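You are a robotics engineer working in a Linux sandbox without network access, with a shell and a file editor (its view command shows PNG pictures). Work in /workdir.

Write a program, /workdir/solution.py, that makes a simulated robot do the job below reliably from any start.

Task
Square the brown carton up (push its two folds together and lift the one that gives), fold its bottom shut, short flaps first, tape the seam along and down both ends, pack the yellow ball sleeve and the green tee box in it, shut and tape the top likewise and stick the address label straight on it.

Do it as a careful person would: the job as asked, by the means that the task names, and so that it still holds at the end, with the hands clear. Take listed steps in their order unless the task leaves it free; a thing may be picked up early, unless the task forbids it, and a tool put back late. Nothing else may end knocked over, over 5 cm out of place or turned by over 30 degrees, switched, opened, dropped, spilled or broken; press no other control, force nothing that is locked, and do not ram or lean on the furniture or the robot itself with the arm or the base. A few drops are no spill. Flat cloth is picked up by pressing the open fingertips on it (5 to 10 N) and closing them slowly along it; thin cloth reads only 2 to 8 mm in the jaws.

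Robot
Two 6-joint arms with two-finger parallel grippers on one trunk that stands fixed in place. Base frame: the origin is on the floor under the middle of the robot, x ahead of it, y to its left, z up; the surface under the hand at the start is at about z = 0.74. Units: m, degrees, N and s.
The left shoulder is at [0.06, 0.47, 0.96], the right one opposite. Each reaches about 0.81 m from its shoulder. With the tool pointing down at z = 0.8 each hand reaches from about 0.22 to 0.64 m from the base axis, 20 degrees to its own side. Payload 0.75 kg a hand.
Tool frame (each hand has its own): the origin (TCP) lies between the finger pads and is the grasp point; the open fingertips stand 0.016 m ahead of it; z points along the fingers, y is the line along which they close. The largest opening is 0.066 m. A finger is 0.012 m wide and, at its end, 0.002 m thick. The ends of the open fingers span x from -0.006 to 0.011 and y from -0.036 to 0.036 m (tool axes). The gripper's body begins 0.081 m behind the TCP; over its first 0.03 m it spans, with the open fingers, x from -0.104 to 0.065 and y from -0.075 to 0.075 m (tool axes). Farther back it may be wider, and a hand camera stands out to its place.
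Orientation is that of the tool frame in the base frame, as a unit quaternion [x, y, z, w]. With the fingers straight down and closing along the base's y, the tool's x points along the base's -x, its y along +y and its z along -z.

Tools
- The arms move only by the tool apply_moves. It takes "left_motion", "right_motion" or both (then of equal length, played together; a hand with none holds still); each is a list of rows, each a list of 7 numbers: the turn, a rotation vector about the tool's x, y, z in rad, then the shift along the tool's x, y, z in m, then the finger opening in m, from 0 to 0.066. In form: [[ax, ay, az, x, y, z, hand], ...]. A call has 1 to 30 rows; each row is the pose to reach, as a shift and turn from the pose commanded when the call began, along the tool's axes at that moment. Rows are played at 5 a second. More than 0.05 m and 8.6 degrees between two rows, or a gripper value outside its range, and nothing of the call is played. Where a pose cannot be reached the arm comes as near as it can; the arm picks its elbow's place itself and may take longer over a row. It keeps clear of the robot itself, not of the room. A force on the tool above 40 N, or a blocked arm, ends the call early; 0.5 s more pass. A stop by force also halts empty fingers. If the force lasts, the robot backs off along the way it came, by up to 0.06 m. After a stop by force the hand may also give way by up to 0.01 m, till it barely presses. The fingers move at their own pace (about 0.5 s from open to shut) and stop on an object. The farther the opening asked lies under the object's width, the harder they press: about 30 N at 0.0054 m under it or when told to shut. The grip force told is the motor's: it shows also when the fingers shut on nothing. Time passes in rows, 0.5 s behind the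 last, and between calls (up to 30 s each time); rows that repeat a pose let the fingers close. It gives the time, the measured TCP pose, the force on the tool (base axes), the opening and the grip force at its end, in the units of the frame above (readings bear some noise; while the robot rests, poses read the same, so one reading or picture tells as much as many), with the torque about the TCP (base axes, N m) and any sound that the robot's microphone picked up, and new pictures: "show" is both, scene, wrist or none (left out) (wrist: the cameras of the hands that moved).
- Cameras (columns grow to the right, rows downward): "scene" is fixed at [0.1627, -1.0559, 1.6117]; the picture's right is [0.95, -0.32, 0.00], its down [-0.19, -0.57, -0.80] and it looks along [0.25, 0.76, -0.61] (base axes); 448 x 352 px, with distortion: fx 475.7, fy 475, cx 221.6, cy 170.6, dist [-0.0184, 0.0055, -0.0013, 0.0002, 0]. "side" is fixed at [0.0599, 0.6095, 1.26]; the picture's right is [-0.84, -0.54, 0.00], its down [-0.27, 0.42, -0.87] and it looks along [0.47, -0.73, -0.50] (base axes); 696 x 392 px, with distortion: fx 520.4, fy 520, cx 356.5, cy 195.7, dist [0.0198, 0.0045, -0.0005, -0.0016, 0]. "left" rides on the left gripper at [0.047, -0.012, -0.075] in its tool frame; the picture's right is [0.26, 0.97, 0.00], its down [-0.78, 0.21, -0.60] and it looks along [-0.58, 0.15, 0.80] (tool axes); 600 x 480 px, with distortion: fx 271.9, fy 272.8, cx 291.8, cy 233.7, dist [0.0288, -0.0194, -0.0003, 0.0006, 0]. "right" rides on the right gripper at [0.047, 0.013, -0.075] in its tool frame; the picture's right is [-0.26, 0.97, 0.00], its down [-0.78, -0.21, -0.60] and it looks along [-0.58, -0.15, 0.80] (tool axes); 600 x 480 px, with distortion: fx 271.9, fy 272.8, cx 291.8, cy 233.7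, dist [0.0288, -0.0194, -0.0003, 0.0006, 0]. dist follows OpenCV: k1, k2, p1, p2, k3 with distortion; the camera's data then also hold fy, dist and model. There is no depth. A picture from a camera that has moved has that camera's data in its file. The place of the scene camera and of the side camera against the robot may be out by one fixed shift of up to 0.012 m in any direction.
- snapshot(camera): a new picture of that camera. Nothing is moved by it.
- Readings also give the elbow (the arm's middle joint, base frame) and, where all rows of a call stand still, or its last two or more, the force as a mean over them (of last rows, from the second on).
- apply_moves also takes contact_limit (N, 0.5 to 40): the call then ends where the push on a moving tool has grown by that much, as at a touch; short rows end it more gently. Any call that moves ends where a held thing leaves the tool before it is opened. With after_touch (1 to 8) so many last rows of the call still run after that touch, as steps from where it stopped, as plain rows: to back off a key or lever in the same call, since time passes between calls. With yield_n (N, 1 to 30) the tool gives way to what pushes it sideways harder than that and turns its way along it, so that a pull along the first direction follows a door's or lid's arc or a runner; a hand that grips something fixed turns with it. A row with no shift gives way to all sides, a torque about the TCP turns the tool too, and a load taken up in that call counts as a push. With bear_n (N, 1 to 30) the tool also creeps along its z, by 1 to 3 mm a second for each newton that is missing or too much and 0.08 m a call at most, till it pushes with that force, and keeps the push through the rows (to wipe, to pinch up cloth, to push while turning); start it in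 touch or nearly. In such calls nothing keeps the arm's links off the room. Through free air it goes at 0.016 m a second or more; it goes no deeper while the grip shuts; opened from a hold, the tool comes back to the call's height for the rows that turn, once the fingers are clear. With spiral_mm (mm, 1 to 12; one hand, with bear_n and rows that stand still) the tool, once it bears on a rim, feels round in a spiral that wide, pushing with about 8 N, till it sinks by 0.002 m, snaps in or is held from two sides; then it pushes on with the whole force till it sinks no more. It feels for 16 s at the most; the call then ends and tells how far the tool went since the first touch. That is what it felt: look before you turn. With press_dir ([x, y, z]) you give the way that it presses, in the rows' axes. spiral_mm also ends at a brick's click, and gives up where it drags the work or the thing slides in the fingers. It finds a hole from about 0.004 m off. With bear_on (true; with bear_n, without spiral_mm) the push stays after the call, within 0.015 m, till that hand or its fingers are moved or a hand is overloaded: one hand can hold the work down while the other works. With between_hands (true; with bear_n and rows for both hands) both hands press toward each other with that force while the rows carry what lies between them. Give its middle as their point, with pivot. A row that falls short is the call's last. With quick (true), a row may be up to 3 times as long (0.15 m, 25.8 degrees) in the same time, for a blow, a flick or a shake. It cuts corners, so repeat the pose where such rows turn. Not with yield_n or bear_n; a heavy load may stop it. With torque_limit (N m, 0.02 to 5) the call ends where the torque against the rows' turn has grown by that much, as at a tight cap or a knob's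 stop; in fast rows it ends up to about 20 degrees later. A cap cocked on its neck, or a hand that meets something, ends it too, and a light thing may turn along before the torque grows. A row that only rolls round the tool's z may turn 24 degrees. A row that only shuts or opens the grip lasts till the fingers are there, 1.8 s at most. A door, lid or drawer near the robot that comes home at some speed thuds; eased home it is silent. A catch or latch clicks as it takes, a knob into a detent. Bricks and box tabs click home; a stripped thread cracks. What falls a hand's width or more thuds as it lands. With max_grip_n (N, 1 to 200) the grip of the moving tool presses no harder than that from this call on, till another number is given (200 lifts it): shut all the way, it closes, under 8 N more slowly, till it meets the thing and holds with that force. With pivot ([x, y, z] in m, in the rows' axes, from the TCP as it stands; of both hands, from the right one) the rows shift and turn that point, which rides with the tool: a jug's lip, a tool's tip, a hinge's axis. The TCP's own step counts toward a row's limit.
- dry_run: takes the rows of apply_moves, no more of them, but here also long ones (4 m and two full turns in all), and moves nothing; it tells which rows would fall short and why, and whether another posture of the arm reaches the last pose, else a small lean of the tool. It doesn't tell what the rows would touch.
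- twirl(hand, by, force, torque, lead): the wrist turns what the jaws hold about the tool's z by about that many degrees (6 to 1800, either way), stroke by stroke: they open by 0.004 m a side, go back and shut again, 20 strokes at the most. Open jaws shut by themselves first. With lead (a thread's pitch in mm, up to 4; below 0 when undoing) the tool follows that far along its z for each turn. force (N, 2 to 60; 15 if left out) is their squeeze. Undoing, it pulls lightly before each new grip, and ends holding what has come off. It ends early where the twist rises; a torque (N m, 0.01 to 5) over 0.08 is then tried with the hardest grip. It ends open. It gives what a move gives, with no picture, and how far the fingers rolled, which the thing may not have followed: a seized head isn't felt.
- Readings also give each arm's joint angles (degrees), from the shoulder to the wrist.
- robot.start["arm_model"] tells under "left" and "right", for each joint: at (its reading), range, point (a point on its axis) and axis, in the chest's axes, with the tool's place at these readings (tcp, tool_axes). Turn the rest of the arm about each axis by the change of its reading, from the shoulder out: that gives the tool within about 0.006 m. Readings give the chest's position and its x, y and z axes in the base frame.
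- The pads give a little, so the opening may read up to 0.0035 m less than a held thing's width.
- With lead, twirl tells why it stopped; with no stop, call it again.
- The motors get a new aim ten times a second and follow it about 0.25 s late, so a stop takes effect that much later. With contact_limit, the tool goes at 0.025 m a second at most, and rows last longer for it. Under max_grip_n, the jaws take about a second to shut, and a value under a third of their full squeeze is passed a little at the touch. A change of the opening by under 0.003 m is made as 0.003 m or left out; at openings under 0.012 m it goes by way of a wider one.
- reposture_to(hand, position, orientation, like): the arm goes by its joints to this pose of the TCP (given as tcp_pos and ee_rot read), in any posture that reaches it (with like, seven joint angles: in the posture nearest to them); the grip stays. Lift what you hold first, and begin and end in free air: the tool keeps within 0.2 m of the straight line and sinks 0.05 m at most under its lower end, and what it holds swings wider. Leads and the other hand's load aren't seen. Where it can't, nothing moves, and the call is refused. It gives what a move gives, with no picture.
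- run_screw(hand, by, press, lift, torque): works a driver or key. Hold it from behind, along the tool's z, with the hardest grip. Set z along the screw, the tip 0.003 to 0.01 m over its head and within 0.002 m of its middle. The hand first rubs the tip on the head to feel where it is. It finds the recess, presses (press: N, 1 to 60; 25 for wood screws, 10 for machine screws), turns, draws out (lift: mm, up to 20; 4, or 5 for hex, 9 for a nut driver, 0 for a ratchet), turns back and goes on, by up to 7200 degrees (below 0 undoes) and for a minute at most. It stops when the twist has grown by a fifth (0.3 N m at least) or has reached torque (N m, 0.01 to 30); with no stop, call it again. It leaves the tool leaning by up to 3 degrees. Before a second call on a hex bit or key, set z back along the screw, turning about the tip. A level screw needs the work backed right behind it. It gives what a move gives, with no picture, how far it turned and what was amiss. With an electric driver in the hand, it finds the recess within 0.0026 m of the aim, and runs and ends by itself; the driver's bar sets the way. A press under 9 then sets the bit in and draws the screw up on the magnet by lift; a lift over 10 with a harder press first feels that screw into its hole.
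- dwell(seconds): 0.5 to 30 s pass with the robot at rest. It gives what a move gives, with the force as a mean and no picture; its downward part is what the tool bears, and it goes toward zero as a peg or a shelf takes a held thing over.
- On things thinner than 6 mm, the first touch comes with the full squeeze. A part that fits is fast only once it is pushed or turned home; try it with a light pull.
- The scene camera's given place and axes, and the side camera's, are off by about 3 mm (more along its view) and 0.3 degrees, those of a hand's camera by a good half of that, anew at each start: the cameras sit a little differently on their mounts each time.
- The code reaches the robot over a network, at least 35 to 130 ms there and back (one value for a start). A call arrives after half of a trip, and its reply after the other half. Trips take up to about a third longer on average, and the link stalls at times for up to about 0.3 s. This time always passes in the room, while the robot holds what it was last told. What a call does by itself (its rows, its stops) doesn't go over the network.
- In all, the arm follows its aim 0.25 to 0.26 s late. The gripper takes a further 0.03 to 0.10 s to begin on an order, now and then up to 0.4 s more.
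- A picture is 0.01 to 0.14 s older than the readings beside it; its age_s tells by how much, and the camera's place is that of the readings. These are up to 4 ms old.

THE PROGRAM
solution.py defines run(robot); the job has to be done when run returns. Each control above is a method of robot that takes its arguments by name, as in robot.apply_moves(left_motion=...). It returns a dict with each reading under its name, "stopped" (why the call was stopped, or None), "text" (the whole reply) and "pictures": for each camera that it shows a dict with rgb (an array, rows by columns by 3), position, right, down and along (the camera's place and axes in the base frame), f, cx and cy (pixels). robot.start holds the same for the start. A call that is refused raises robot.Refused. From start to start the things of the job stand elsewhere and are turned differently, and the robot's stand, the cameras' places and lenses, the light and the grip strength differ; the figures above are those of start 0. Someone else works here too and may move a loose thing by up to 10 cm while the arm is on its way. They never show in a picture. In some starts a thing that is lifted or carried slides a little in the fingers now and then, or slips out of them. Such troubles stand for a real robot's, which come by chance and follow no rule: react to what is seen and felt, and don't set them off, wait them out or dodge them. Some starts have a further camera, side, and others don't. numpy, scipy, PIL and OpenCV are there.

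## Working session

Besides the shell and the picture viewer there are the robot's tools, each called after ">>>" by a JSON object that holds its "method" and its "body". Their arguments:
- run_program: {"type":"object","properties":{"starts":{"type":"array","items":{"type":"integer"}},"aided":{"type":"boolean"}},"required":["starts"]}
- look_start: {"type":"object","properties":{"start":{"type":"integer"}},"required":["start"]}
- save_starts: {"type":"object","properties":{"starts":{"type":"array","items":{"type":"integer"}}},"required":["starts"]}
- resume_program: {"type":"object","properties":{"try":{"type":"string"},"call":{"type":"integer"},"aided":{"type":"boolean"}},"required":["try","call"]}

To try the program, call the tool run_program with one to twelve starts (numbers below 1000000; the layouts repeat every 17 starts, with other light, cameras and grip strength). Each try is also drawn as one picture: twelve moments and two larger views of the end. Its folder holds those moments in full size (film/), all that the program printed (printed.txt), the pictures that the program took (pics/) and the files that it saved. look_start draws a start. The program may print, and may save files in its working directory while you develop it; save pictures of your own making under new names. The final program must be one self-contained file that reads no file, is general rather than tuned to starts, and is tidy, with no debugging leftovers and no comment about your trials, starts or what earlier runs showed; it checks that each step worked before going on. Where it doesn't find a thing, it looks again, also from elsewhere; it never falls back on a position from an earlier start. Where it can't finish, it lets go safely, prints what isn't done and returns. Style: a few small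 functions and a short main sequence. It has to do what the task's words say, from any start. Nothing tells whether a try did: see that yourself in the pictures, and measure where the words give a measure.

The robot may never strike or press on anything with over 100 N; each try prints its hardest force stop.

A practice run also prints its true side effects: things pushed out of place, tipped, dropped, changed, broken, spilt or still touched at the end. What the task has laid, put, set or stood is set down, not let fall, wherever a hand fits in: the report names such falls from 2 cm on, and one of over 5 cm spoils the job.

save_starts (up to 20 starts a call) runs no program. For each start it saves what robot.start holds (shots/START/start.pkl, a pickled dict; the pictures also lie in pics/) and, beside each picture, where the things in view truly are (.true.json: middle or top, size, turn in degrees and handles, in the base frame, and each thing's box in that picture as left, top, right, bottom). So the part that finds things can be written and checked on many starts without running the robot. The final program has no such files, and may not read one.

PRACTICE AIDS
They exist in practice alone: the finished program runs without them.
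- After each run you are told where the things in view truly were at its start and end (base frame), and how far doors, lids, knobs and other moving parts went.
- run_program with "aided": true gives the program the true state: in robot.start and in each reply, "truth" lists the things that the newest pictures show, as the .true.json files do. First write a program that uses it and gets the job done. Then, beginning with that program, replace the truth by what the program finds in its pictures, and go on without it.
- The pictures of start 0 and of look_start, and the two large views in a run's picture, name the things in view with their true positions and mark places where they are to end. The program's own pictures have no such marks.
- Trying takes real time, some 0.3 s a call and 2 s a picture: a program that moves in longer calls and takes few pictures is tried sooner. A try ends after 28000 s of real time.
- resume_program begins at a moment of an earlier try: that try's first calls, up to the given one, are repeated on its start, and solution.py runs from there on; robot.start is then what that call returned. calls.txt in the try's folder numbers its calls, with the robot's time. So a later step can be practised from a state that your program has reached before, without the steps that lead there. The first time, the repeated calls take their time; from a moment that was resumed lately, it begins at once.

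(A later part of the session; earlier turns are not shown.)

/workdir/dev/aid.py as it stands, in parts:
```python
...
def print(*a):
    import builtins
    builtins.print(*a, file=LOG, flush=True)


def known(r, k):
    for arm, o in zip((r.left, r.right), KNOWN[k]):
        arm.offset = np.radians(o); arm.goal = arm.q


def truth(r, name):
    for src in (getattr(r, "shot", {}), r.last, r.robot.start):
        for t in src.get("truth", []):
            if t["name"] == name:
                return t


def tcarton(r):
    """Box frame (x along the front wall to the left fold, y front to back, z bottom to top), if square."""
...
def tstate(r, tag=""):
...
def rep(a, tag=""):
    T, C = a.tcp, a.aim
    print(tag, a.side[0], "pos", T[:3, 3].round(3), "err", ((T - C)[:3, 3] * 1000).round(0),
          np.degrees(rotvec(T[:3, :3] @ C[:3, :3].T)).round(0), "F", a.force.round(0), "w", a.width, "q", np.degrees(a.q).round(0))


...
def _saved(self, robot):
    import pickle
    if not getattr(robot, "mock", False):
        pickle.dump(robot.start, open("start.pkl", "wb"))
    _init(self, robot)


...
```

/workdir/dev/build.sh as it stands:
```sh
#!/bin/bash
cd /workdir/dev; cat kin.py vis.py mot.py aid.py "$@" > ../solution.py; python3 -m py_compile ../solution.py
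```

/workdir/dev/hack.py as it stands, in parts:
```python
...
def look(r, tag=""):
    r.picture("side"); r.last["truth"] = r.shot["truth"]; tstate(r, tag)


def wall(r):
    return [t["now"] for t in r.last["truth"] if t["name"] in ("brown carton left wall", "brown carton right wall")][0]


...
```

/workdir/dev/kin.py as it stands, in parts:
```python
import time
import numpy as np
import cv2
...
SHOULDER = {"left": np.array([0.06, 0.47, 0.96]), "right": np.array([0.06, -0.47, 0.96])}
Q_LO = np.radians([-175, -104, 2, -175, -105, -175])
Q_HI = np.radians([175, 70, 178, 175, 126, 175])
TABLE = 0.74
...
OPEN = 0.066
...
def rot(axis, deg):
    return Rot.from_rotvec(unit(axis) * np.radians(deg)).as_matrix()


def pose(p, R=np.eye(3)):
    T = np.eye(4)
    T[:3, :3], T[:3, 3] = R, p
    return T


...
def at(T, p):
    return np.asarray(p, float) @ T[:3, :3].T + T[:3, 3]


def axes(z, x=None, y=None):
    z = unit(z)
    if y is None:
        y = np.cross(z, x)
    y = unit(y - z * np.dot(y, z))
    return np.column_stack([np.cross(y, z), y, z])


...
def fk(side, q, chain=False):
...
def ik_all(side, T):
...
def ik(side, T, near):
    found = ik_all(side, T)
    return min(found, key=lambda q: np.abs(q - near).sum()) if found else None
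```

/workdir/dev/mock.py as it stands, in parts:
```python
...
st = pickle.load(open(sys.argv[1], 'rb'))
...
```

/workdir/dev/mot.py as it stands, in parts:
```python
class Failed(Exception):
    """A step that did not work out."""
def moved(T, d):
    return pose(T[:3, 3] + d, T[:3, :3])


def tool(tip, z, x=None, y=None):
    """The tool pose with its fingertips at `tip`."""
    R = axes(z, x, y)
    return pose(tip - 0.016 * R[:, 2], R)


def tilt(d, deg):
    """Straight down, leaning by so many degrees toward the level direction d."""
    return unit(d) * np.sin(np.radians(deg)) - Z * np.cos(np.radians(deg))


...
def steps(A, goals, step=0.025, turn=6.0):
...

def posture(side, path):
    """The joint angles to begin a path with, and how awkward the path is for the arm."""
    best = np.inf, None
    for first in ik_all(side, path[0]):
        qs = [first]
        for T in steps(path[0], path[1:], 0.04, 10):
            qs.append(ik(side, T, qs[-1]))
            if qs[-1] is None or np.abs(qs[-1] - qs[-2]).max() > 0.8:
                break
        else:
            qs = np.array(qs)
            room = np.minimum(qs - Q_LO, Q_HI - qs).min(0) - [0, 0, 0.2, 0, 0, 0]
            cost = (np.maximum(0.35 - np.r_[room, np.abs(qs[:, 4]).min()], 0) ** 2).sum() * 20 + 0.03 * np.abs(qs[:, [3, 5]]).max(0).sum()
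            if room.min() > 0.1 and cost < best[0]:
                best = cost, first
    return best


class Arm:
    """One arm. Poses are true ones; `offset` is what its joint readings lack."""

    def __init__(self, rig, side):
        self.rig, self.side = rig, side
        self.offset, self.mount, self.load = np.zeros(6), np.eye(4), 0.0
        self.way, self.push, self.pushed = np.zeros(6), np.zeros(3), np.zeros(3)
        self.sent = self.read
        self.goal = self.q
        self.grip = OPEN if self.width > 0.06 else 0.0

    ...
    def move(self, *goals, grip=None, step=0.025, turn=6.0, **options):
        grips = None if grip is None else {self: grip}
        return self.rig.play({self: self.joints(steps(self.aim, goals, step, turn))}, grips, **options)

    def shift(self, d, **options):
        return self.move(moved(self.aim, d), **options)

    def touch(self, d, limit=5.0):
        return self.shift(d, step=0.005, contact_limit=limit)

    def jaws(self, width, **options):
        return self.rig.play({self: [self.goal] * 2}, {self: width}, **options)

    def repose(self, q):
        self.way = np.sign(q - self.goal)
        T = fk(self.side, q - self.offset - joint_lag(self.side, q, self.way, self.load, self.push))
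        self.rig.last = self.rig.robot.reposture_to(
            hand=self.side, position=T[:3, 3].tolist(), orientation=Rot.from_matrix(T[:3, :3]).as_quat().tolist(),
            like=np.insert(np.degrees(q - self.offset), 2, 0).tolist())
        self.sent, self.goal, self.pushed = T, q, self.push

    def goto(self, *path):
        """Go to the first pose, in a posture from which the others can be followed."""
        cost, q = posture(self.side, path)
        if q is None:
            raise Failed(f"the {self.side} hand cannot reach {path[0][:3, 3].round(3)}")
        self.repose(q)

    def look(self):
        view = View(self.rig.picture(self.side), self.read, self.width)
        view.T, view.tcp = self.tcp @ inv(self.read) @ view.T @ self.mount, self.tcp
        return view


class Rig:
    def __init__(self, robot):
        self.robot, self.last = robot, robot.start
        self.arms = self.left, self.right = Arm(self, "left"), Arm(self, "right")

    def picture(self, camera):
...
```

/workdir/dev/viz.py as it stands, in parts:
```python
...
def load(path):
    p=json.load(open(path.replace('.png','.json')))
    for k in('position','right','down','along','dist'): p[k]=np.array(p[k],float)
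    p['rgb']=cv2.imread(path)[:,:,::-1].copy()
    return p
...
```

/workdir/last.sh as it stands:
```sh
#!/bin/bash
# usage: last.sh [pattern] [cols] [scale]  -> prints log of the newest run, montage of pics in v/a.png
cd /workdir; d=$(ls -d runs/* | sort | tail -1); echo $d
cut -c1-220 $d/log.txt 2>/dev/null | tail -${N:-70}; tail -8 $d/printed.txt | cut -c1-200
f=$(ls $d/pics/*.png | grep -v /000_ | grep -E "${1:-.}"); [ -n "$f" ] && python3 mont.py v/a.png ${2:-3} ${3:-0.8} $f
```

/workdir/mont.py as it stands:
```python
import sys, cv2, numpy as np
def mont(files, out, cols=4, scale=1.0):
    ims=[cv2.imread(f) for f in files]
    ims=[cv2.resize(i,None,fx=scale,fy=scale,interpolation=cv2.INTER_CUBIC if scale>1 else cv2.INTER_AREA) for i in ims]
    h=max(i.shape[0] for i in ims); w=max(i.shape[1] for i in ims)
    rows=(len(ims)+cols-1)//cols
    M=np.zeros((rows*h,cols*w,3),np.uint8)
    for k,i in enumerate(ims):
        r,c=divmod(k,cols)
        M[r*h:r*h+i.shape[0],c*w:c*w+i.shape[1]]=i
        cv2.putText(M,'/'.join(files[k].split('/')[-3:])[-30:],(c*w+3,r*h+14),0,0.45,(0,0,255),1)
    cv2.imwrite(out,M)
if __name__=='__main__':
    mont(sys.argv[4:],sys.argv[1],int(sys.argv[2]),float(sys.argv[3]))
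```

```bash
cd /workdir && ./last.sh . 3 0.7
```

```text
runs/028_start13
 t=224 walls 79.9 79.9 | bot LRFB    0    0    1    0 | top    1    0    2    0 [0.361, -0.092, 0.866] -89.0 90
 l pos [ 0.422 -0.011  1.002] err [ -6. -14.  31.] [-3. -3. -1.] F [-2. -3. 17.] w 0.0 q [ 62.  32.  62. -31.  61.  61.]
held t=232 walls 83.4 83.4 | bot LRFB   12    0    1    0 | top    1    0   -8   12 [0.377, -0.104, 0.871] -89.0 91
 r pos [ 0.438 -0.226  0.985] err [ 1. -1.  0.] [ 0. -0. -0.] F [-3. -3.  1.] w 0.0661 q [ 16.   7. 107.  51.  55. -91.]
push 10 t=241 walls 83.2 83.2 | bot LRFB   16    2    1    0 | top    1    0   -8   14 [0.38, -0.1, 0.874] -88.0 91
 l pos [ 0.425 -0.008  1.001] err [ -3. -12.  30.] [-3. -3. -1.] F [-3.  1. 16.] w 0.0 q [ 61.  33.  62. -31.  61.  60.]
 r pos [ 0.441 -0.217  0.986] err [ 2. -3.  1.] [ 0. -0. -0.] F [-3. -2. -0.] w 0.0661 q [ 18.   8. 106.  49.  54. -88.]
back t=242 walls 83.2 83.2 | bot LRFB   17    1    1    0 | top    1    0   -8   14 [0.38, -0.099, 0.874] -88.0 91
push 20 t=244 walls 83.2 83.2 | bot LRFB   28    1   -1    0 | top    1    0   -6   14 [0.381, -0.091, 0.879] -88.0 92
 l pos [ 0.425 -0.008  0.997] err [ -3. -12.  25.] [-3. -2. -1.] F [-2. -1. 12.] w 0.0 q [ 61.  33.  62. -31.  61.  60.]
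 r pos [ 0.442 -0.205  0.983] err [ 2. -2.  0.] [ 0. -0. -0.] F [-4. -2.  0.] w 0.0661 q [ 20.   9. 104.  47.  53. -85.]
back t=246 walls 83.2 83.2 | bot LRFB   29    1   -1    0 | top    1    0   -6   14 [0.381, -0.09, 0.88] -88.0 92
push 40 t=250 walls 83.2 83.2 | bot LRFB   43    2   -3    0 | top    1    0   -2   14 [0.382, -0.076, 0.886] -89.0 92
 l pos [ 0.427 -0.004  0.989] err [-1. -8. 18.] [-2. -2. -1.] F [-3.  0.  8.] w 0.0 q [ 61.  33.  62. -31.  61.  60.]
 r pos [ 0.447 -0.189  0.975] err [ 4. -5.  0.] [-0. -1. -1.] F [-4. -4.  0.] w 0.0661 q [ 23.  11. 101.  44.  51. -81.]
back t=252 walls 83.2 83.2 | bot LRFB   43    2   -3    0 | top    1    0   -2   13 [0.382, -0.076, 0.886] -90.0 92
push 60 t=258 walls 83.1 83.1 | bot LRFB   48    2   -4    0 | top    1    0   -2    4 [0.388, -0.061, 0.884] -91.0 91
 l pos [0.434 0.001 0.986] err [ 6. -2. 15.] [-2. -1.  0.] F [0. 1. 6.] w 0.0 q [ 60.  34.  63. -31.  61.  60.]
 r pos [ 0.454 -0.178  0.963] err [ 8. -8.  4.] [ 0. -1. -1.] F [-2. -6.  3.] w 0.0661 q [ 25.  14.  99.  41.  50. -78.]
back t=261 walls 84.2 84.2 | bot LRFB   49    2   -3    0 | top    1    0   -1    3 [0.385, -0.061, 0.884] -92.0 91
push 90 t=270 walls 84.6 84.6 | bot LRFB   26    1   -2    0 | top    1    0   -1    1 [0.385, -0.028, 0.866] -95.0 90
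 l pos [0.433 0.002 0.979] err [ 5. -2.  8.] [-1. -1.  0.] F [ 0. -0.  2.] w 0.0 q [ 60.  34.  63. -30.  62.  60.]
 r pos [ 0.449 -0.16   0.932] err [ 2. -1.  1.] [ 0. -0. -0.] F [-3. -3.  0.] w 0.0661 q [ 28.  18.  98.  38.  47. -75.]
back t=273 walls 84.6 84.6 | bot LRFB   26    1   -2    0 | top    1    0   -1    1 [0.385, -0.028, 0.866] -95.0 90
push 110 t=281 walls 84.6 84.6 | bot LRFB   26    1   -2    0 | top    1    0   -1    1 [0.385, -0.028, 0.866] -95.0 90
 l pos [0.432 0.002 0.976] err [ 4. -1.  4.] [-1. -1.  0.] F [-1.  2.  1.] w 0.0 q [ 60.  34.  63. -30.  62.  60.]
 r pos [ 0.447 -0.168  0.915] err [ 1. -0.  1.] [-0. -0.  0.] F [-4. -2. -0.] w 0.0661 q [ 29.  19.  97.  29.  49. -68.]
back t=285 walls 84.6 84.6 | bot LRFB   26    1   -2    0 | top    1    0   -1    1 [0.385, -0.028, 0.866] -95.0 90
```

View /workdir/v/a.png

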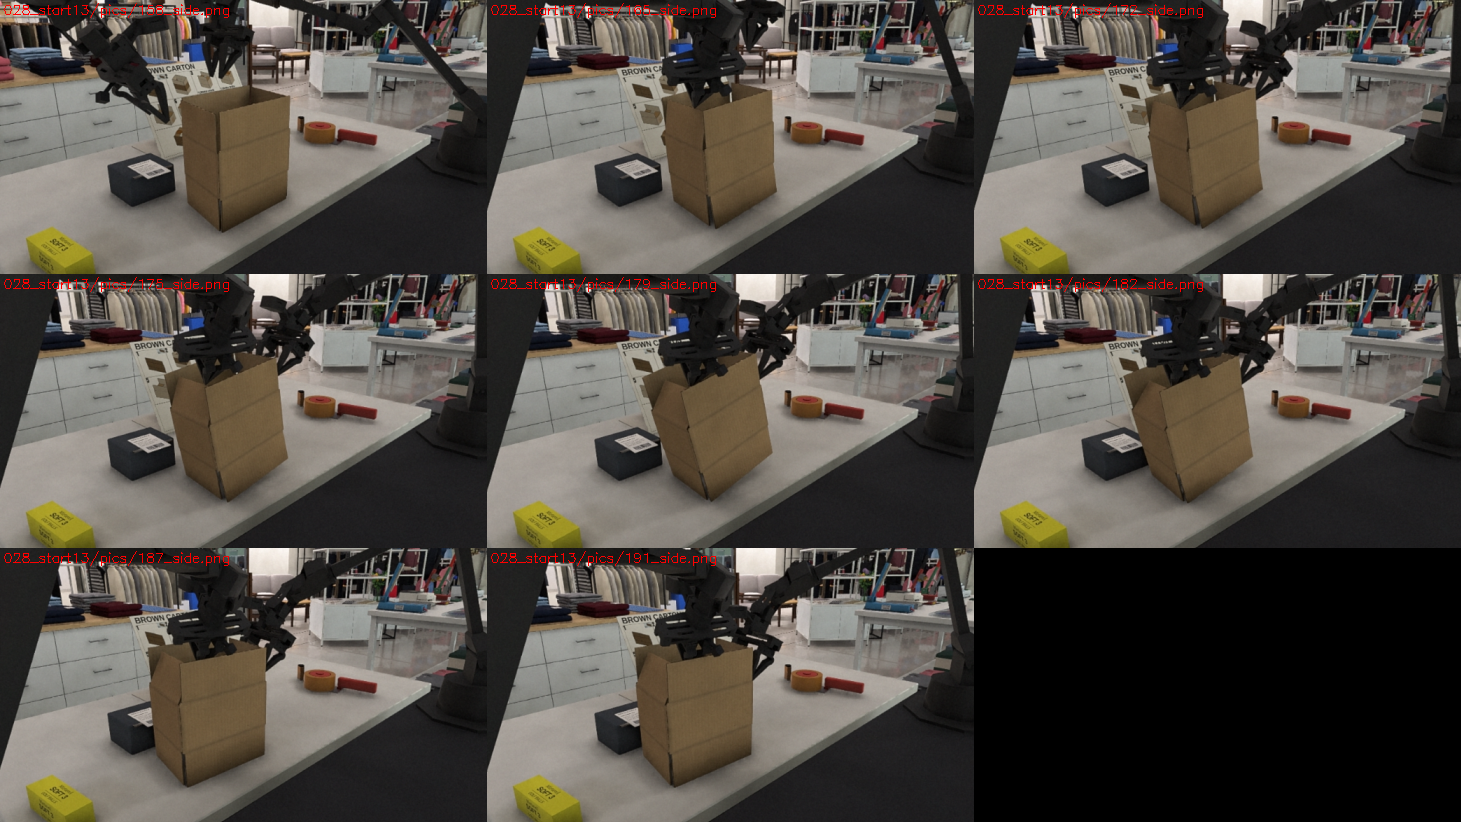

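```bash
cd /workdir
cat >> dev/hack.py <<'E'


def best_goto(arm, make):
    """make(k) gives a path for k = +-1; go to the start of the easier one."""
    cs = [posture(arm.side, make(k))[0] for k in (1, -1)]
    k = 1 if cs[0] <= cs[1] else -1
    arm.goto(*make(k))
    return k
E
cat > dev/e3.py <<'E'


def run(robot):
    r = Rig(robot); known(r, 13)
    le, ri = r.arms
    look(r); ri.repose(ri.goal)
    cen = lambda: np.array(truth(r, "brown carton")["centre"])
    def trial(name, p, z, w, **kw):
        T = tool(p, z, **kw)
        ri.goto(moved(T, 0.05 * Z), T); ri.jaws(w); ri.move(moved(T, 0.008 * Z)); ri.touch(-0.02 * Z, 7)
        T = ri.aim
        ri.push = -15 * Z; ri.move(T, T, T); print(name)
        for d in (0.04 * X, 0 * X, 0.04 * Y, 0 * Y):
            r.shot = {}; c0, p0 = cen(), ri.tcp[:3, 3]
            ri.move(moved(T, d), step=0.005)
            print("   hand", ((ri.tcp[:3, 3] - p0) * 1000).round(), "carton", ((cen() - c0) * 1000).round(), "F", ri.force.round(1), "lag", ((ri.tcp - ri.aim)[:3, 3] * 1000).round())
        ri.push = np.zeros(3); ri.shift(0.04 * Z)
    def p(): look(r); return at(tcarton(r), [-0.075, -0.063, 0])
    trial("down open", p(), -Z, OPEN, x=-X)
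    trial("45 shut, outer edge", p(), tilt(Y, 45), 0, y=Y)
    trial("35 open side by side", p(), tilt(Y, 35), OPEN, x=-Y)
    trial("table 35 open", np.array([0.42, -0.43, 0.74]), tilt(Y, 35), OPEN, x=-Y)
    trial("table 45 shut", np.array([0.42, -0.43, 0.74]), tilt(Y, 45), 0, y=Y)
    T = ri.aim
    for d in (0.04 * X, 0 * X, 0.04 * Y, 0 * Y):
        ri.move(moved(T, d), step=0.005); print("air F", ri.force.round(1), "lag", ((ri.tcp - ri.aim)[:3, 3] * 1000).round())
E
cd dev && ./build.sh hack.py e3.py; python3 mock.py ../runs/028_start13/start.pkl
```

```text
Traceback (most recent call last):
  File "/workdir/dev/mock.py", line 5, in <module>
    st = pickle.load(open(sys.argv[1], 'rb'))
                     ~~~~^^^^^^^^^^^^^^^^^^^
FileNotFoundError: [Errno 2] No such file or directory: '../runs/028_start13/start.pkl'
```

```bash
cd /workdir && ls runs/028_start13; grep -c start.pkl runs/028_start13/solution.py; sed -i 's/"start.pkl"/"begin.pkl"/' dev/aid.py; cd dev; ./build.sh hack.py e3.py
```

```text
calls.txt
data.pkl
film
film.png
log.txt
pics
printed.txt
solution.py
1
```

>>> {"method": "resume_program", "body": {"try": "runs/021_start13", "call": 29, "aided": true}}

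```text
start 13: the program ran to its end; ended at 143 s after 60 calls; force stops 3, the hardest at 60 N; side effects: none; picture: runs/029_start13/film.png
truly, at the start (base frame, m): brown carton middle [0.48, -0.225, 0.742], turned -90.0 degrees; yellow ball sleeve middle [0.494, 0.112, 0.763], turned -171.0 degrees; brown carton inside top [0.435, -0.225, 0.818], turned -90.0 degrees; green tee box middle [0.455, -0.009, 0.755], turned 73.0 degrees; address label middle [0.601, 0.03, 0.815], turned -90.0 degrees; brown carton back bottom flap middle [0.391, -0.375, 0.751], turned to 0.0 degrees (shut 90.0, open 0.0); brown carton front bottom flap middle [0.391, -0.225, 0.742], turned to 0.0 degrees (shut 90.0, open 0.0); brown carton left bottom flap middle [0.395, -0.195, 0.748], turned to 0.0 degrees (shut 90.0, open 0.0); brown carton right bottom flap middle [0.395, -0.405, 0.744], turned to -0.0 degrees (shut 90.0, open 0.0); brown carton back wall middle [0.48, -0.375, 0.751], turned to 178.0 degrees (shut 90.0, open 0.0); brown carton left wall middle [0.48, -0.195, 0.748], turned to 2.0 degrees (shut 90.0, open 0.0); brown carton right wall middle [0.48, -0.405, 0.744], turned to 2.0 degrees (shut 90.0, open 0.0); brown carton back top flap middle [0.569, -0.375, 0.751], turned to 0.0 degrees (shut 90.0, open 0.0); brown carton left top flap middle [0.565, -0.195, 0.748], turned to 0.0 degrees (shut 90.0, open 0.0); brown carton front top flap middle [0.569, -0.225, 0.742], turned to 0.0 degrees (shut 90.0, open 0.0); brown carton right top flap middle [0.565, -0.405, 0.744], turned to -0.0 degrees (shut 90.0, open 0.0)
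truly, at the end (base frame, m): brown carton middle [0.392, -0.105, 0.742], turned -94.0 degrees; yellow ball sleeve middle [0.479, 0.276, 0.763], turned -172.0 degrees; brown carton inside top [0.347, -0.102, 0.818], turned -94.0 degrees; green tee box middle [0.35, 0.292, 0.755], turned 73.0 degrees; address label middle [0.601, 0.03, 0.815], turned -90.0 degrees; brown carton right top flap middle [0.464, -0.291, 0.744], turned to 0.0 degrees (shut 90.0, open 0.0); brown carton right wall middle [0.379, -0.285, 0.744], turned to 2.0 degrees (shut 90.0, open 0.0); brown carton back top flap middle [0.47, -0.261, 0.751], turned to 0.0 degrees (shut 90.0, open 0.0); brown carton back wall middle [0.381, -0.254, 0.751], turned to 178.0 degrees (shut 90.0, open 0.0); brown carton right bottom flap middle [0.294, -0.278, 0.744], turned to 0.0 degrees (shut 90.0, open 0.0); brown carton back bottom flap middle [0.292, -0.248, 0.751], turned to 0.0 degrees (shut 90.0, open 0.0); red tape gun middle [0.496, -0.683, 0.769], turned -4.0 degrees; label feeder middle [0.636, 0.03, 0.777], turned -90.0 degrees; brown carton front top flap middle [0.48, -0.111, 0.742], turned to 0.0 degrees (shut 90.0, open 0.0); brown carton front bottom flap middle [0.303, -0.098, 0.742], turned to 0.0 degrees (shut 90.0, open 0.0); brown carton left top flap middle [0.479, -0.081, 0.748], turned to 0.0 degrees (shut 90.0, open 0.0)
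truly, parts that move: brown carton back bottom flap turns from 90 (shut) to 0 (open) degrees: 0 at the start, 0 to 0 on the way, 0 at the end; brown carton front bottom flap turns from 90 (shut) to 0 (open) degrees: 0 at the start, 0 to 0 on the way, 0 at the end; brown carton left bottom flap turns from 90 (shut) to 0 (open) degrees: 0 at the start, 0 to 0 on the way, 0 at the end; brown carton right bottom flap turns from 90 (shut) to 0 (open) degrees: -0 at the start, -0 to -0 on the way, 0 at the end; brown carton back wall turns from 90 (shut) to 0 (open) degrees: 178 at the start, 178 to 178 on the way, 178 at the end; brown carton left wall turns from 90 (shut) to 0 (open) degrees: 2 at the start, 2 to 2 on the way, 2 at the end; brown carton right wall turns from 90 (shut) to 0 (open) degrees: 2 at the start, 2 to 2 on the way, 2 at the end; brown carton back top flap turns from 90 (shut) to 0 (open) degrees: 0 at the start, 0 to 0 on the way, 0 at the end
```

```bash
cd /workdir && ./last.sh zzz; ls runs/029*
```

```text
runs/029_start13
 t=43 walls  2.0  2.0 | bot LRFB    0    0    0    0 | top    0    0    0    0 [0.41, -0.113, 0.742] -97.0 0
 t=44 walls  2.0  2.0 | bot LRFB    0    0    0    0 | top    0    0    0    0 [0.41, -0.113, 0.742] -97.0 0
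STOP stopped in row 5 (right hand): the force on the tool changed by as much as was asked; the commanded 
down open
   hand [28.  9. -0.] carton [27.  8.  0.] F [-11.7  -4.1  22.6] lag [-12.   9.  -0.]
   hand [-24. -13.   0.] carton [-22. -14.   0.] F [7.1 2.8 7.2] lag [ 4. -4.  0.]
   hand [ 6. 31. -1.] carton [ 6. 30.  0.] F [-3.6 -9.8 19.1] lag [ 10. -13.  -0.]
   hand [-15. -20.   1.] carton [-16. -20.   1.] F [4.  5.9 7.7] lag [-5.  7.  0.]
 t=59 walls  2.0  2.0 | bot LRFB    0    0    0    0 | top    0    0    0    0 [0.404, -0.111, 0.742] -96.0 0
STOP stopped in row 5 (right hand): the force on the tool changed by as much as was asked; the commanded 
45 shut, outer edge
   hand [29.  8. -1.] carton [27.  9.  0.] F [-9.6 -2.5 20.4] lag [-11.   8.  -1.]
   hand [-23. -13.   1.] carton [-20. -14.   0.] F [6.7 1.5 5.9] lag [ 6. -5.  0.]
   hand [ 3. 32. -1.] carton [ 3. 33.  0.] F [-4.1 -9.4 20.2] lag [  9. -13.  -1.]
   hand [-14. -21.   1.] carton [-17. -21.   0.] F [2.7 5.  7.2] lag [-5.  6.  0.]
 t=76 walls  2.0  2.0 | bot LRFB    0    0    0    0 | top    0    0    0    0 [0.397, -0.109, 0.742] -95.0 0
STOP stopped in row 4 (right hand): the force on the tool changed by as much as was asked; the commanded 
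35 open side by side
   hand [30.  9.  0.] carton [27.  9.  0.] F [-10.7  -2.6  20.7] lag [-10.   9.  -0.]
   hand [-23. -14.   0.] carton [-18. -14.   0.] F [6.7 1.7 6.9] lag [ 7. -6.  0.]
   hand [ 3. 34. -0.] carton [ 3. 34.  0.] F [-2.3 -7.5 19.9] lag [ 10. -12.  -0.]
   hand [-14. -22.   1.] carton [-17. -22.   0.] F [4.5 5.9 6.1] lag [-5.  6.  0.]
STOP stopped in row 3 (right hand): the force on the tool changed by as much as was asked; the commanded 
table 35 open
STOP stopped in row 6 (right hand): the force on the tool passed its limit at 44 N (the readings are from
   hand [ 2. -2.  1.] carton [0. 0. 0.] F [-3.  -1.8  7.3] lag [0. 0. 1.]
   hand [3. 1. 3.] carton [0. 0. 0.] F [ 3.5 -1.3 -2.8] lag [ 6. -1.  4.]
   hand [ 0. 40.  0.] carton [0. 0. 0.] F [ 3.1 -0.8 -2.4] lag [ 6. -1.  4.]
   hand [ -1. -39.  -1.] carton [0. 0. 0.] F [-3.7  2.1  1.3] lag [5. 0. 4.]
table 45 shut
   hand [33.  0. 11.] carton [0. 0. 0.] F [-5.7  1.1  0.7] lag [  97. -161.   38.]
   hand [-36.   0. -16.] carton [0. 0. 0.] F [ 3.9 -1.1 -2.4] lag [ 100. -160.   22.]
STOP stopped in row 8 (right hand): the force on the tool passed its limit at 46 N (the readings are from
   hand [ 6.  4. -1.] carton [0. 0. 0.] F [-2.1 -0.3  0.4] lag [-0. -0.  0.]
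   hand [-87. 124.  -6.] carton [0. 0. 0.] F [  5.2 -16.4  18.2] lag [ 19. -32.  15.]
air F [-4.   0.3  2.6] lag [ 4. -0.  6.]
air F [ 4.8 -0.9 -2.8] lag [5. 0. 4.]
air F [ 3.8 -1.6 -3.2] lag [ 4. -1.  4.]
air F [-4.2  1.   1. ] lag [4. 0. 5.]
calls.txt
data.pkl
film
film.png
log.txt
pics
printed.txt
solution.py
```

```bash
cd /workdir
python3 - <<'E'
import json,glob
for s in (0,13,5):
  for f in glob.glob(f'shots/{s}/pics/*.true.json'):
    for t in json.load(open(f))['things']:
        if 'gun' in t['name'] or 'tape' in t['name']: print(s,f[-22:],t)
E
ls runs/00[2-9]*/pics/ | head -120 | tr '\n' ' '; ls runs/029_start13/pics; python3 -c "
import pickle;d=pickle.load(open('shots/13/start.pkl','rb'));print(d.keys());print(d['text'][:1500])"
```

```text
runs/002_start5/pics/: 000_left.json 000_left.png 000_right.json 000_right.png 000_scene.json 000_scene.png 000_side.json 000_side.png 002_right.json 002_right.png  runs/003_start5/pics/: 000_left.json 000_left.png 000_right.json 000_right.png 000_scene.json 000_scene.png 000_side.json 000_side.png 002_right.json 002_right.png 004_right.json 004_right.png 006_right.json 006_right.png 009_right.json 009_right.png 011_right.json 011_right.png 013_right.json 013_right.png 016_right.json 016_right.png 018_left.json 018_left.png 020_left.json 020_left.png  runs/004_start1/pics/: 000_left.json 000_left.png 000_right.json 000_right.png 000_scene.json 000_scene.png 000_side.json 000_side.png 002_right.json 002_right.png 004_right.json 004_right.png 006_right.json 006_right.png 009_right.json 009_right.png 011_right.json 011_right.png 013_right.json 013_right.png  runs/005_start5/pics/: 000_left.json 000_left.png 000_right.json 000_right.png 000_scene.json 000_scene.png 000_side.json 000_side.png  runs/006_start8/pics/: 000_left.json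 000_left.png 000_right.json 000_right.png 000_scene.json 000_scene.png 000_side.json 000_side.png 005_scene.json 005_scene.png 006_right.json 006_right.png 006_scene.json 006_scene.png 013_scene.json 013_scene.png 014_side.json 014_side.png 020_scene.json 020_scene.png 021_side.json 021_side.png  runs/007_start12/pics/: 000_left.json 000_left.png 000_right.json 000_right.png 000_scene.json 000_scene.png 000_side.json 000_side.png 006_right.json 006_right.png 009_right.json 009_right.png 013_right.json 013_right.png 016_right.json 016_right.png 020_right.json 020_right.png  runs/008_start10/pics/: 000_left.json 000_left.png 000_right.json 041_side.json
041_side.png
043_side.json
043_side.png
057_side.json
057_side.png
071_side.json
071_side.png
dict_keys(['stopped', 'text', 'time', 'left_tcp_pos', 'left_ee_rot', 'left_wrist_force', 'left_ft_torque', 'left_width', 'left_grip_force', 'left_joint angles', 'left_elbow', 'right_tcp_pos', 'right_ee_rot', 'right_wrist_force', 'right_ft_torque', 'right_width', 'right_grip_force', 'right_joint angles', 'right_elbow', 'chest position', 'chest axes', 'pictures', 'arm_model'])
time: 0.0
left_tcp_pos: [0.2833, 0.0534, 1.0583]
left_ee_rot: [0.002, 1.0, 0.008, -0.004]
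left_wrist_force: [-0.3, 0.7, -0.2]
left_ft_torque: [-0.03, 0.01, 0.01]
left_width: 0.0661
left_grip_force: 0.1
left_joint angles: [61.8, 25.0, 0.0, 55.2, 0.0, 100.9, 61.5]
left_elbow: [0.145, 0.3111, 1.207]
right_tcp_pos: [0.359, -0.2875, 0.9885]
right_ee_rot: [-0.001, 1.0, -0.004, -0.005]
right_wrist_force: [0.0, 0.2, 0.1]
right_ft_torque: [0.01, -0.02, 0.03]
right_width: 0.0661
right_grip_force: 0.0
right_joint angles: [31.4, 0.4, 0.0, 103.4, 0.0, 77.0, 31.3]
right_elbow: [0.112, -0.4381, 1.2599]
chest position: [0.0, -0.0, 0.96]
chest axes: [[1.0, -0.0002, 0.0], [0.0002, 1.0, 0.0], [0.0, 0.0, 1.0]]
```

```bash
cd /workdir && python3 - <<'E'
s=open('dev/aid.py').read()
s=s.replace('pickle.dump(robot.start, open("begin.pkl", "wb"))','open("begin.txt", "w").write(repr({k: v for k, v in robot.start.items() if k != "pictures"}))')
open('dev/aid.py','w').write(s)
s=open('dev/mock.py').read()
s=s.replace("st = pickle.load(open(sys.argv[1], 'rb'))","st = eval(open(sys.argv[1] + '/begin.txt').read()); st['pictures'] = pickle.load(open('/workdir/shots/13/start.pkl', 'rb'))['pictures']")
open('dev/mock.py','w').write(s)
E
python3 mont.py v/a.png 3 0.85 runs/003_start5/pics/00[2469]_right.png runs/004_start1/pics/00[2469]_right.png runs/004_start1/pics/01[13]_right.png runs/003_start5/pics/01[13]_right.png
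```

```text
(no output)
```

View /workdir/v/a.png

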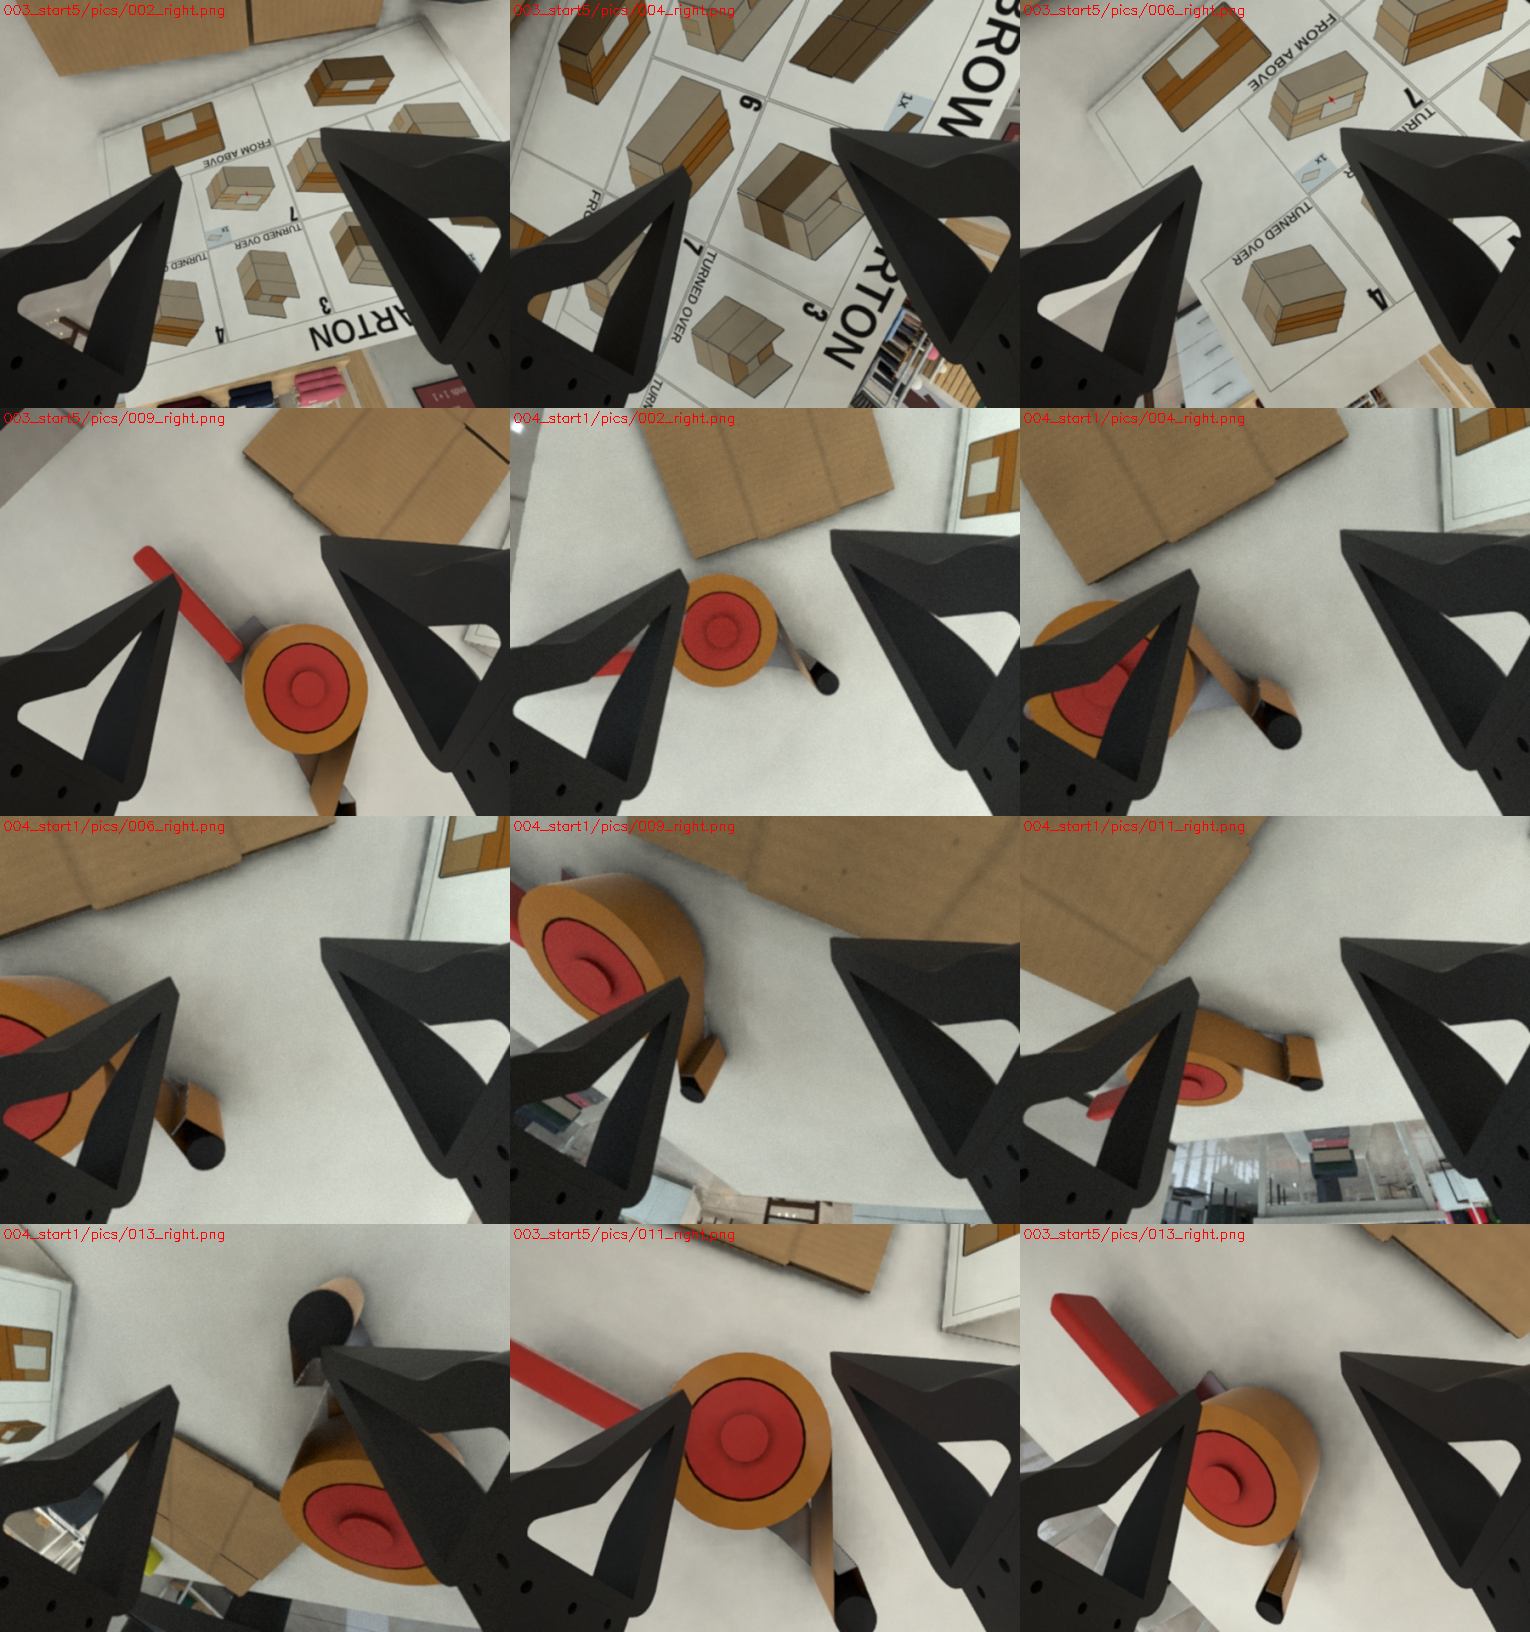

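```bash
cd /workdir && python3 - <<'E'
s=open('dev/mot.py').read()
a=s.index('def posture(side, path):'); b=s.index('class Arm:')
new='''def block(lo, hi):
    return pose((np.array(lo) + hi) / 2), np.abs(np.array(hi) - lo) / 2


def carried(T, boxes):
    return [(T @ B, half) for B, half in boxes]


def skin(boxes, spacing=0.016):
    """Points all over the surfaces of the boxes."""
    out = []
    for T, half in boxes:
        grid = np.stack(np.meshgrid(*[np.linspace(-1, 1, int(2 * h / spacing) + 2) for h in half]), -1).reshape(-1, 3)
        out.append(at(T, grid[np.abs(grid).max(1) == 1] * half))
    return np.vstack(out)


def gap(points, boxes):
    """The least distance from the points to the boxes; below 0 where a point lies inside."""
    least, middle = 0.1, (points.max(0) + points.min(0)) / 2
    spread = np.linalg.norm(points - middle, axis=1).max()
    for T, half in boxes:
        if np.linalg.norm(np.maximum(np.abs((middle - T[:3, 3]) @ T[:3, :3]) - half, 0)) < spread + least:
            d = np.abs((points - T[:3, 3]) @ T[:3, :3]) - half
            least = min(least, (np.linalg.norm(np.maximum(d, 0), axis=1) + np.minimum(d.max(1), 0)).min())
    return least


BODY = [block([-0.022, -0.075, -0.072], [0.022, 0.075, -0.1]), block([0.022, -0.03, -0.073], [0.065, 0.03, -0.1]),
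        block([-0.115, -0.035, -0.09], [-0.04, 0.035, -0.137]), block([-0.03, -0.03, -0.1], [0.03, 0.03, -0.22])]
BODY_SKIN = skin(BODY)


def fingers(width):
    return [block([-x, s * width / 2, z0], [x, s * (width / 2 + y), z1]) for s in (1, -1)
            for x, y, z0, z1 in ((0.01, 0.006, 0.016, -0.005), (0.018, 0.015, -0.005, -0.03), (0.026, 0.024, -0.03, -0.072))]


def limbs(side, q):
    """The forearm and the upper arm, as boxes."""
    _, elbow, wrist = fk(side, q, True)
    return [(pose((a + b) / 2, axes(b - a, y=np.cross(b - a, Z + 1e-3 * X))), np.array([0.03, 0.03, np.linalg.norm(b - a) / 2 + 0.02]))
            for a, b in ((elbow, wrist), (SHOULDER[side], elbow))]


def postures(side, path):
    """The ways in which an arm can follow a path: how awkward each is, and its joint angles."""
    poses = steps(path[0], path[1:], 0.025, 10)
    for first in ik_all(side, path[0]):
        qs = [first]
        for T in poses:
            qs.append(ik(side, T, qs[-1]))
            if qs[-1] is None or np.abs(qs[-1] - qs[-2]).max() > 0.8:
                break
        else:
            qs = np.array(qs)
            room = np.minimum(qs - Q_LO, Q_HI - qs).min(0) - [0, 0, 0.2, 0, 0, 0]
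            if room.min() > 0.1:
                tight = np.maximum(0.35 - np.r_[room, np.abs(qs[:, 4]).min()], 0)
                yield 20 * tight @ tight + 0.03 * np.abs(qs[:, [3, 5]]).max(0).sum(), qs


'''
s=s[:a]+new+s[b:]
a=s.index('    def goto(self, *path):'); b=s.index('    def look(self):')
new='''    def shape(self, q=None):
        q = self.goal if q is None else q
        return carried(fk(self.side, q), BODY + fingers(self.width) + self.cargo) + limbs(self.side, q)

    def obstacles(self, without=()):
        other = self.rig.arms[self.side == "left"]
        return [box for name, boxes in self.rig.world.items() if name not in without for box in boxes] + other.shape()

    def room(self, qs, boxes, whole=False):
        """How near the arm comes to the boxes; the fingers and what they hold count only if `whole`."""
        hand = np.vstack([BODY_SKIN, skin(fingers(self.width) + self.cargo)]) if whole else BODY_SKIN
        least = np.inf
        for q in qs:
            T, elbow, wrist = fk(self.side, q, True)
            least = min(least, gap(at(T, hand), boxes), gap(np.linspace(elbow, wrist, 9), boxes) - 0.035)
        return least

    def choose(self, make, options, boxes=None, penalty=lambda *option: 0.0, margin=0.012):
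        """The option whose path, make(*option), is easiest and clearest; gives it with its first joint angles."""
        boxes = self.obstacles() if boxes is None else boxes
        found = [(cost + penalty(*o), o, qs) for o in options for cost, qs in postures(self.side, make(*o))]
        best = np.inf, None, None, None
        for cost, option, qs in sorted(found, key=lambda f: f[0]):
            if cost >= best[0]:
                break
            room = self.room(qs, boxes)
            cost += 2 * (max(margin - room, 0) / margin) ** 2
            if cost < best[0]:
                best = cost, option, qs[0], room
        if best[1] is None:
            raise Failed(f"the {self.side} hand cannot reach {make(*options[0])[-1][:3, 3].round(3)}")
        print("choose", self.side, best[1], "cost %.2f room %.0f" % (best[0], best[3] * 1000), np.degrees(best[2]).round())
        return best[1], best[2]

    def travel(self, q):
        """Go by the joints to q, round whatever is in the way."""
        boxes, rng = self.obstacles(), np.random.default_rng(0)
        ends = [self.room([e], boxes, True) for e in (self.goal, q)]

        def clear(a, b, first, last):
            n = int(np.abs((b - a) * [8, 8, 6, 3, 3, 2]).sum() * 3) + 2
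            need = np.minimum(0.03, np.minimum(first + 0.004 * np.arange(n), last + 0.004 * np.arange(n)[::-1]) - 0.002)
            line = np.linspace(a, b, n)
            return all(self.room([line[i]], boxes, True) >= need[i] for i in rng.permutation(n))

        def lifted(a, scale):
            via = a + scale * rng.normal(size=6) * [0.5, 0.3, 0.3, 0.6, 0.6, 0.6] - scale * np.array([0, 0.4, 0.15, 0, 0, 0])
            return np.clip(via, Q_LO + [0, 0.9, 0.3, 0.1, 0.1, 0.1], Q_HI - [0, 0.1, 0.5, 0.1, 0.1, 0.1])

        for trial in range(300):
            scale = 0.25 + trial / 200
            vias = [] if trial == 0 else [lifted((self.goal + q) / 2, scale)] if trial % 2 else [lifted(self.goal, scale), lifted(q, scale)]
            route, rooms = [self.goal, *vias, q], [ends[0]] + [0.1] * len(vias) + [ends[1]]
            if all(self.room([v], boxes, True) > 0.03 for v in vias) and all(map(clear, route, route[1:], rooms, rooms[1:])):
                print("travel", self.side, trial, np.round(ends, 3))
                for a, b in zip(route, route[1:]):
                    n = int(np.abs(b - a).max() / 1.3) + 1
                    for k in range(n):
                        self.repose(a + (b - a) * (k + 1) / n)
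                return
        raise Failed(f"the {self.side} arm finds no free way")

    def begin(self, make, options=((),), **rules):
        """Go to the start of the best of the paths; gives its option."""
        option, q = self.choose(make, list(options), **rules)
        self.travel(q)
        return option

'''
s=s[:a]+new+s[b:]
s=s.replace("self.offset, self.mount, self.load = np.zeros(6), np.eye(4), 0.0","self.offset, self.mount, self.load, self.cargo = np.zeros(6), np.eye(4), 0.0, []")
s=s.replace("        self.robot, self.last = robot, robot.start\n","        self.robot, self.last = robot, robot.start\n        self.world = {\"table\": [block([0, -2, 0], [2, 2, TABLE])], \"stand\": [block([-0.3, -0.6, 0], [0.19, 0.6, 0.83])]}\n")
open('dev/mot.py','w').write(s)
k=open('dev/kin.py').read()
k=k.replace("import time\nimport numpy","from itertools import product\n\nimport numpy")
open('dev/kin.py','w').write(k)
E
cat > dev/box.py <<'E'


LENGTH, WIDTH, HEIGHT, FLAP, CARD = 0.21, 0.15, 0.101, 0.0755, 0.003


def rim(skew):
    """For the sides +x, -x, +y and -y of a carton: a frame at the middle of each, x along it and y inward, and its length."""
    e = np.array([np.cos(np.radians(skew)), np.sin(np.radians(skew)), 0])
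    sides = (LENGTH / 2 * X, e, WIDTH), (-LENGTH / 2 * X, -e, WIDTH), (WIDTH / 2 * e, -X, LENGTH), (-WIDTH / 2 * e, X, LENGTH)
    return [(pose(p, axes(Z, x=d)), size) for p, d, size in sides]


def hinge(side, skew=90.0, fold=0.0, up=1):
    """A flap's frame: x along its crease, z along the flap to its end, y to its inner side."""
    height = HEIGHT / 2 - (0.004 if side < 2 else 0)
    turn = rot(Y, 90 - 90 * up) @ rot(X, -fold)
    return rim(skew)[side][0] @ pose(up * height * Z, turn)


def carton(T, skew=90.0, upper=(0, 0, 0, 0), lower=(0, 0, 0, 0)):
    """The carton's walls and flaps as boxes; T lies at its middle, x along the seam, z to the upper flaps."""
    boxes = []
    for side, (S, size) in enumerate(rim(skew)):
        boxes += carried(T @ S, [block([-size / 2, -CARD, -HEIGHT / 2], [size / 2, 0, HEIGHT / 2])])
        half = size / 2 - (0.004 if side < 2 else 0)
        for up, folds in ((1, upper), (-1, lower)):
            boxes += carried(T @ hinge(side, skew, folds[side], up), [block([-half, -CARD, 0], [half, 0, FLAP])])
    return boxes
E
cat >> dev/aid.py <<'E'


def tworld(r):
    for src in (r.robot.start, r.last, getattr(r, "shot", {})):
        for t in src.get("truth", []):
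            if t["name"] in ("yellow ball sleeve", "green tee box", "label feeder", "red tape gun", "address label"):
                r.world[t["name"]] = [(pose(t["centre"], rot(Z, t["yaw"])), np.array(t["size"]) / 2)]
    r.world["leaflet"] = [block([0.76, -0.5, 0.74], [0.95, 0.3, 1.005])]


def tstand(r):
    """The standing carton's frame (x to the left, z up), its skew, and its upper and lower flaps."""
    look(r); B = tcarton(r); th = wall(r)
    d = {t["name"][13:]: t for t in r.last["truth"] if t["name"].startswith("brown carton")}
    c = at(B, [-0.075 / np.tan(np.radians(th)) * np.sin(np.radians(th)), -0.075 + 0.075 * np.sin(np.radians(th)), 0])
    up = np.sign(B[2, 2]); sx = np.sign(B[1, 0])
    C = pose(c, axes(up * B[:3, 2], x=sx * B[:3, 0]))
    sy = np.sign(C[:3, 1] @ B[:3, 1])
    skew = 180 - th if sx * sy > 0 else th
    names = ["left", "right"][::int(sx)] + ["back", "front"][::int(sy)]
    ang = lambda w: [d.get(f"{n} {w} flap", {}).get("now", 0) for n in names]
    upper, lower = (ang("top"), ang("bottom"))[::int(up)]
    tworld(r); r.world["carton"] = carton(C, skew, upper, lower)
    return C, skew, upper, lower
E
sed -i 's/cat kin.py vis.py mot.py aid.py/cat kin.py vis.py mot.py box.py aid.py/' dev/build.sh
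cat > dev/e3.py <<'E'


def hold_flap(arm, F, places, leans):
    """Grip the flap with frame F from its end."""
    def path(x, lean, k):
        z = rot(Y, lean) @ -Z
        return [F @ tool(np.array([x, -CARD / 2, FLAP - 0.027]) - back * z, z, y=k * Y) for back in (0.055, 0)]
    option = arm.begin(path, product(places, leans, (1, -1)), penalty=lambda x, lean, k: (lean / 90) ** 2)
    arm.jaws(0.03); arm.move(path(*option)[1], step=0.015); arm.jaws(0)
    return path(*option)


def push_path(F, x, side, k, folds, off=0.003):
    out = []
    for phi in folds:
        rho = np.interp(phi, [70, 130], [0.062, 0.045])
        tip = rot(X, -phi) @ np.array([x, -CARD - off, rho])
        z = rot(Y, side) @ tilt(Y, np.interp(phi, [0, 60, 130], [45, 30, 10]))
        out.append(F @ tool(tip, z, x=k * X))
    return out


def run(robot):
    r = Rig(robot); known(r, 13)
    le, ri = r.arms
    C, skew, upper, lower = tstand(r); print(C.round(3), skew, upper, lower)
    ri.repose(ri.goal); ri.shift(0.05 * Z - 0.15 * Y)
    hold_flap(le, C @ hinge(2, skew), (-0.05, -0.065), (-15, -25, -35)); rep(le); look(r, "held")
    F = C @ hinge(1, skew)
    others = lambda: [b for i, b in enumerate(r.world["carton"]) if i != 4] + ri.obstacles(["carton"])
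    make = lambda x, side, k: [moved(push_path(F, x, side, k, [0], 0.04)[0], 0.03 * Z)] + push_path(F, x, side, k, range(0, 131, 26))
    o = ri.begin(make, product((-0.04, -0.025), (-20, -10, 0, 10, 20), (1, -1)), boxes=others()); ri.jaws(0)
    ri.move(*push_path(F, *o, [0], 0.03)); ri.move(*push_path(F, *o, [0]), step=0.005); rep(ri)
    at0 = 0
    for top in (10, 25, 45, 70, 90, 110, 130):
        ri.move(*push_path(F, *o, range(at0, top + 1, 5)), step=0.005); look(r, "push %d" % top); rep(le); rep(ri)
        at0 = max(0, top - 60)
        ri.move(*push_path(F, *o, range(top, at0 - 1, -5)), step=0.01); tstate(r, "back")
E
cd dev && ./build.sh hack.py e3.py; python3 - <<'E'
import pickle,json
st=pickle.load(open('/workdir/shots/13/start.pkl','rb')); print([k for k in st])
E
```

```text
['stopped', 'text', 'time', 'left_tcp_pos', 'left_ee_rot', 'left_wrist_force', 'left_ft_torque', 'left_width', 'left_grip_force', 'left_joint angles', 'left_elbow', 'right_tcp_pos', 'right_ee_rot', 'right_wrist_force', 'right_ft_torque', 'right_width', 'right_grip_force', 'right_joint angles', 'right_elbow', 'chest position', 'chest axes', 'pictures', 'arm_model']
```

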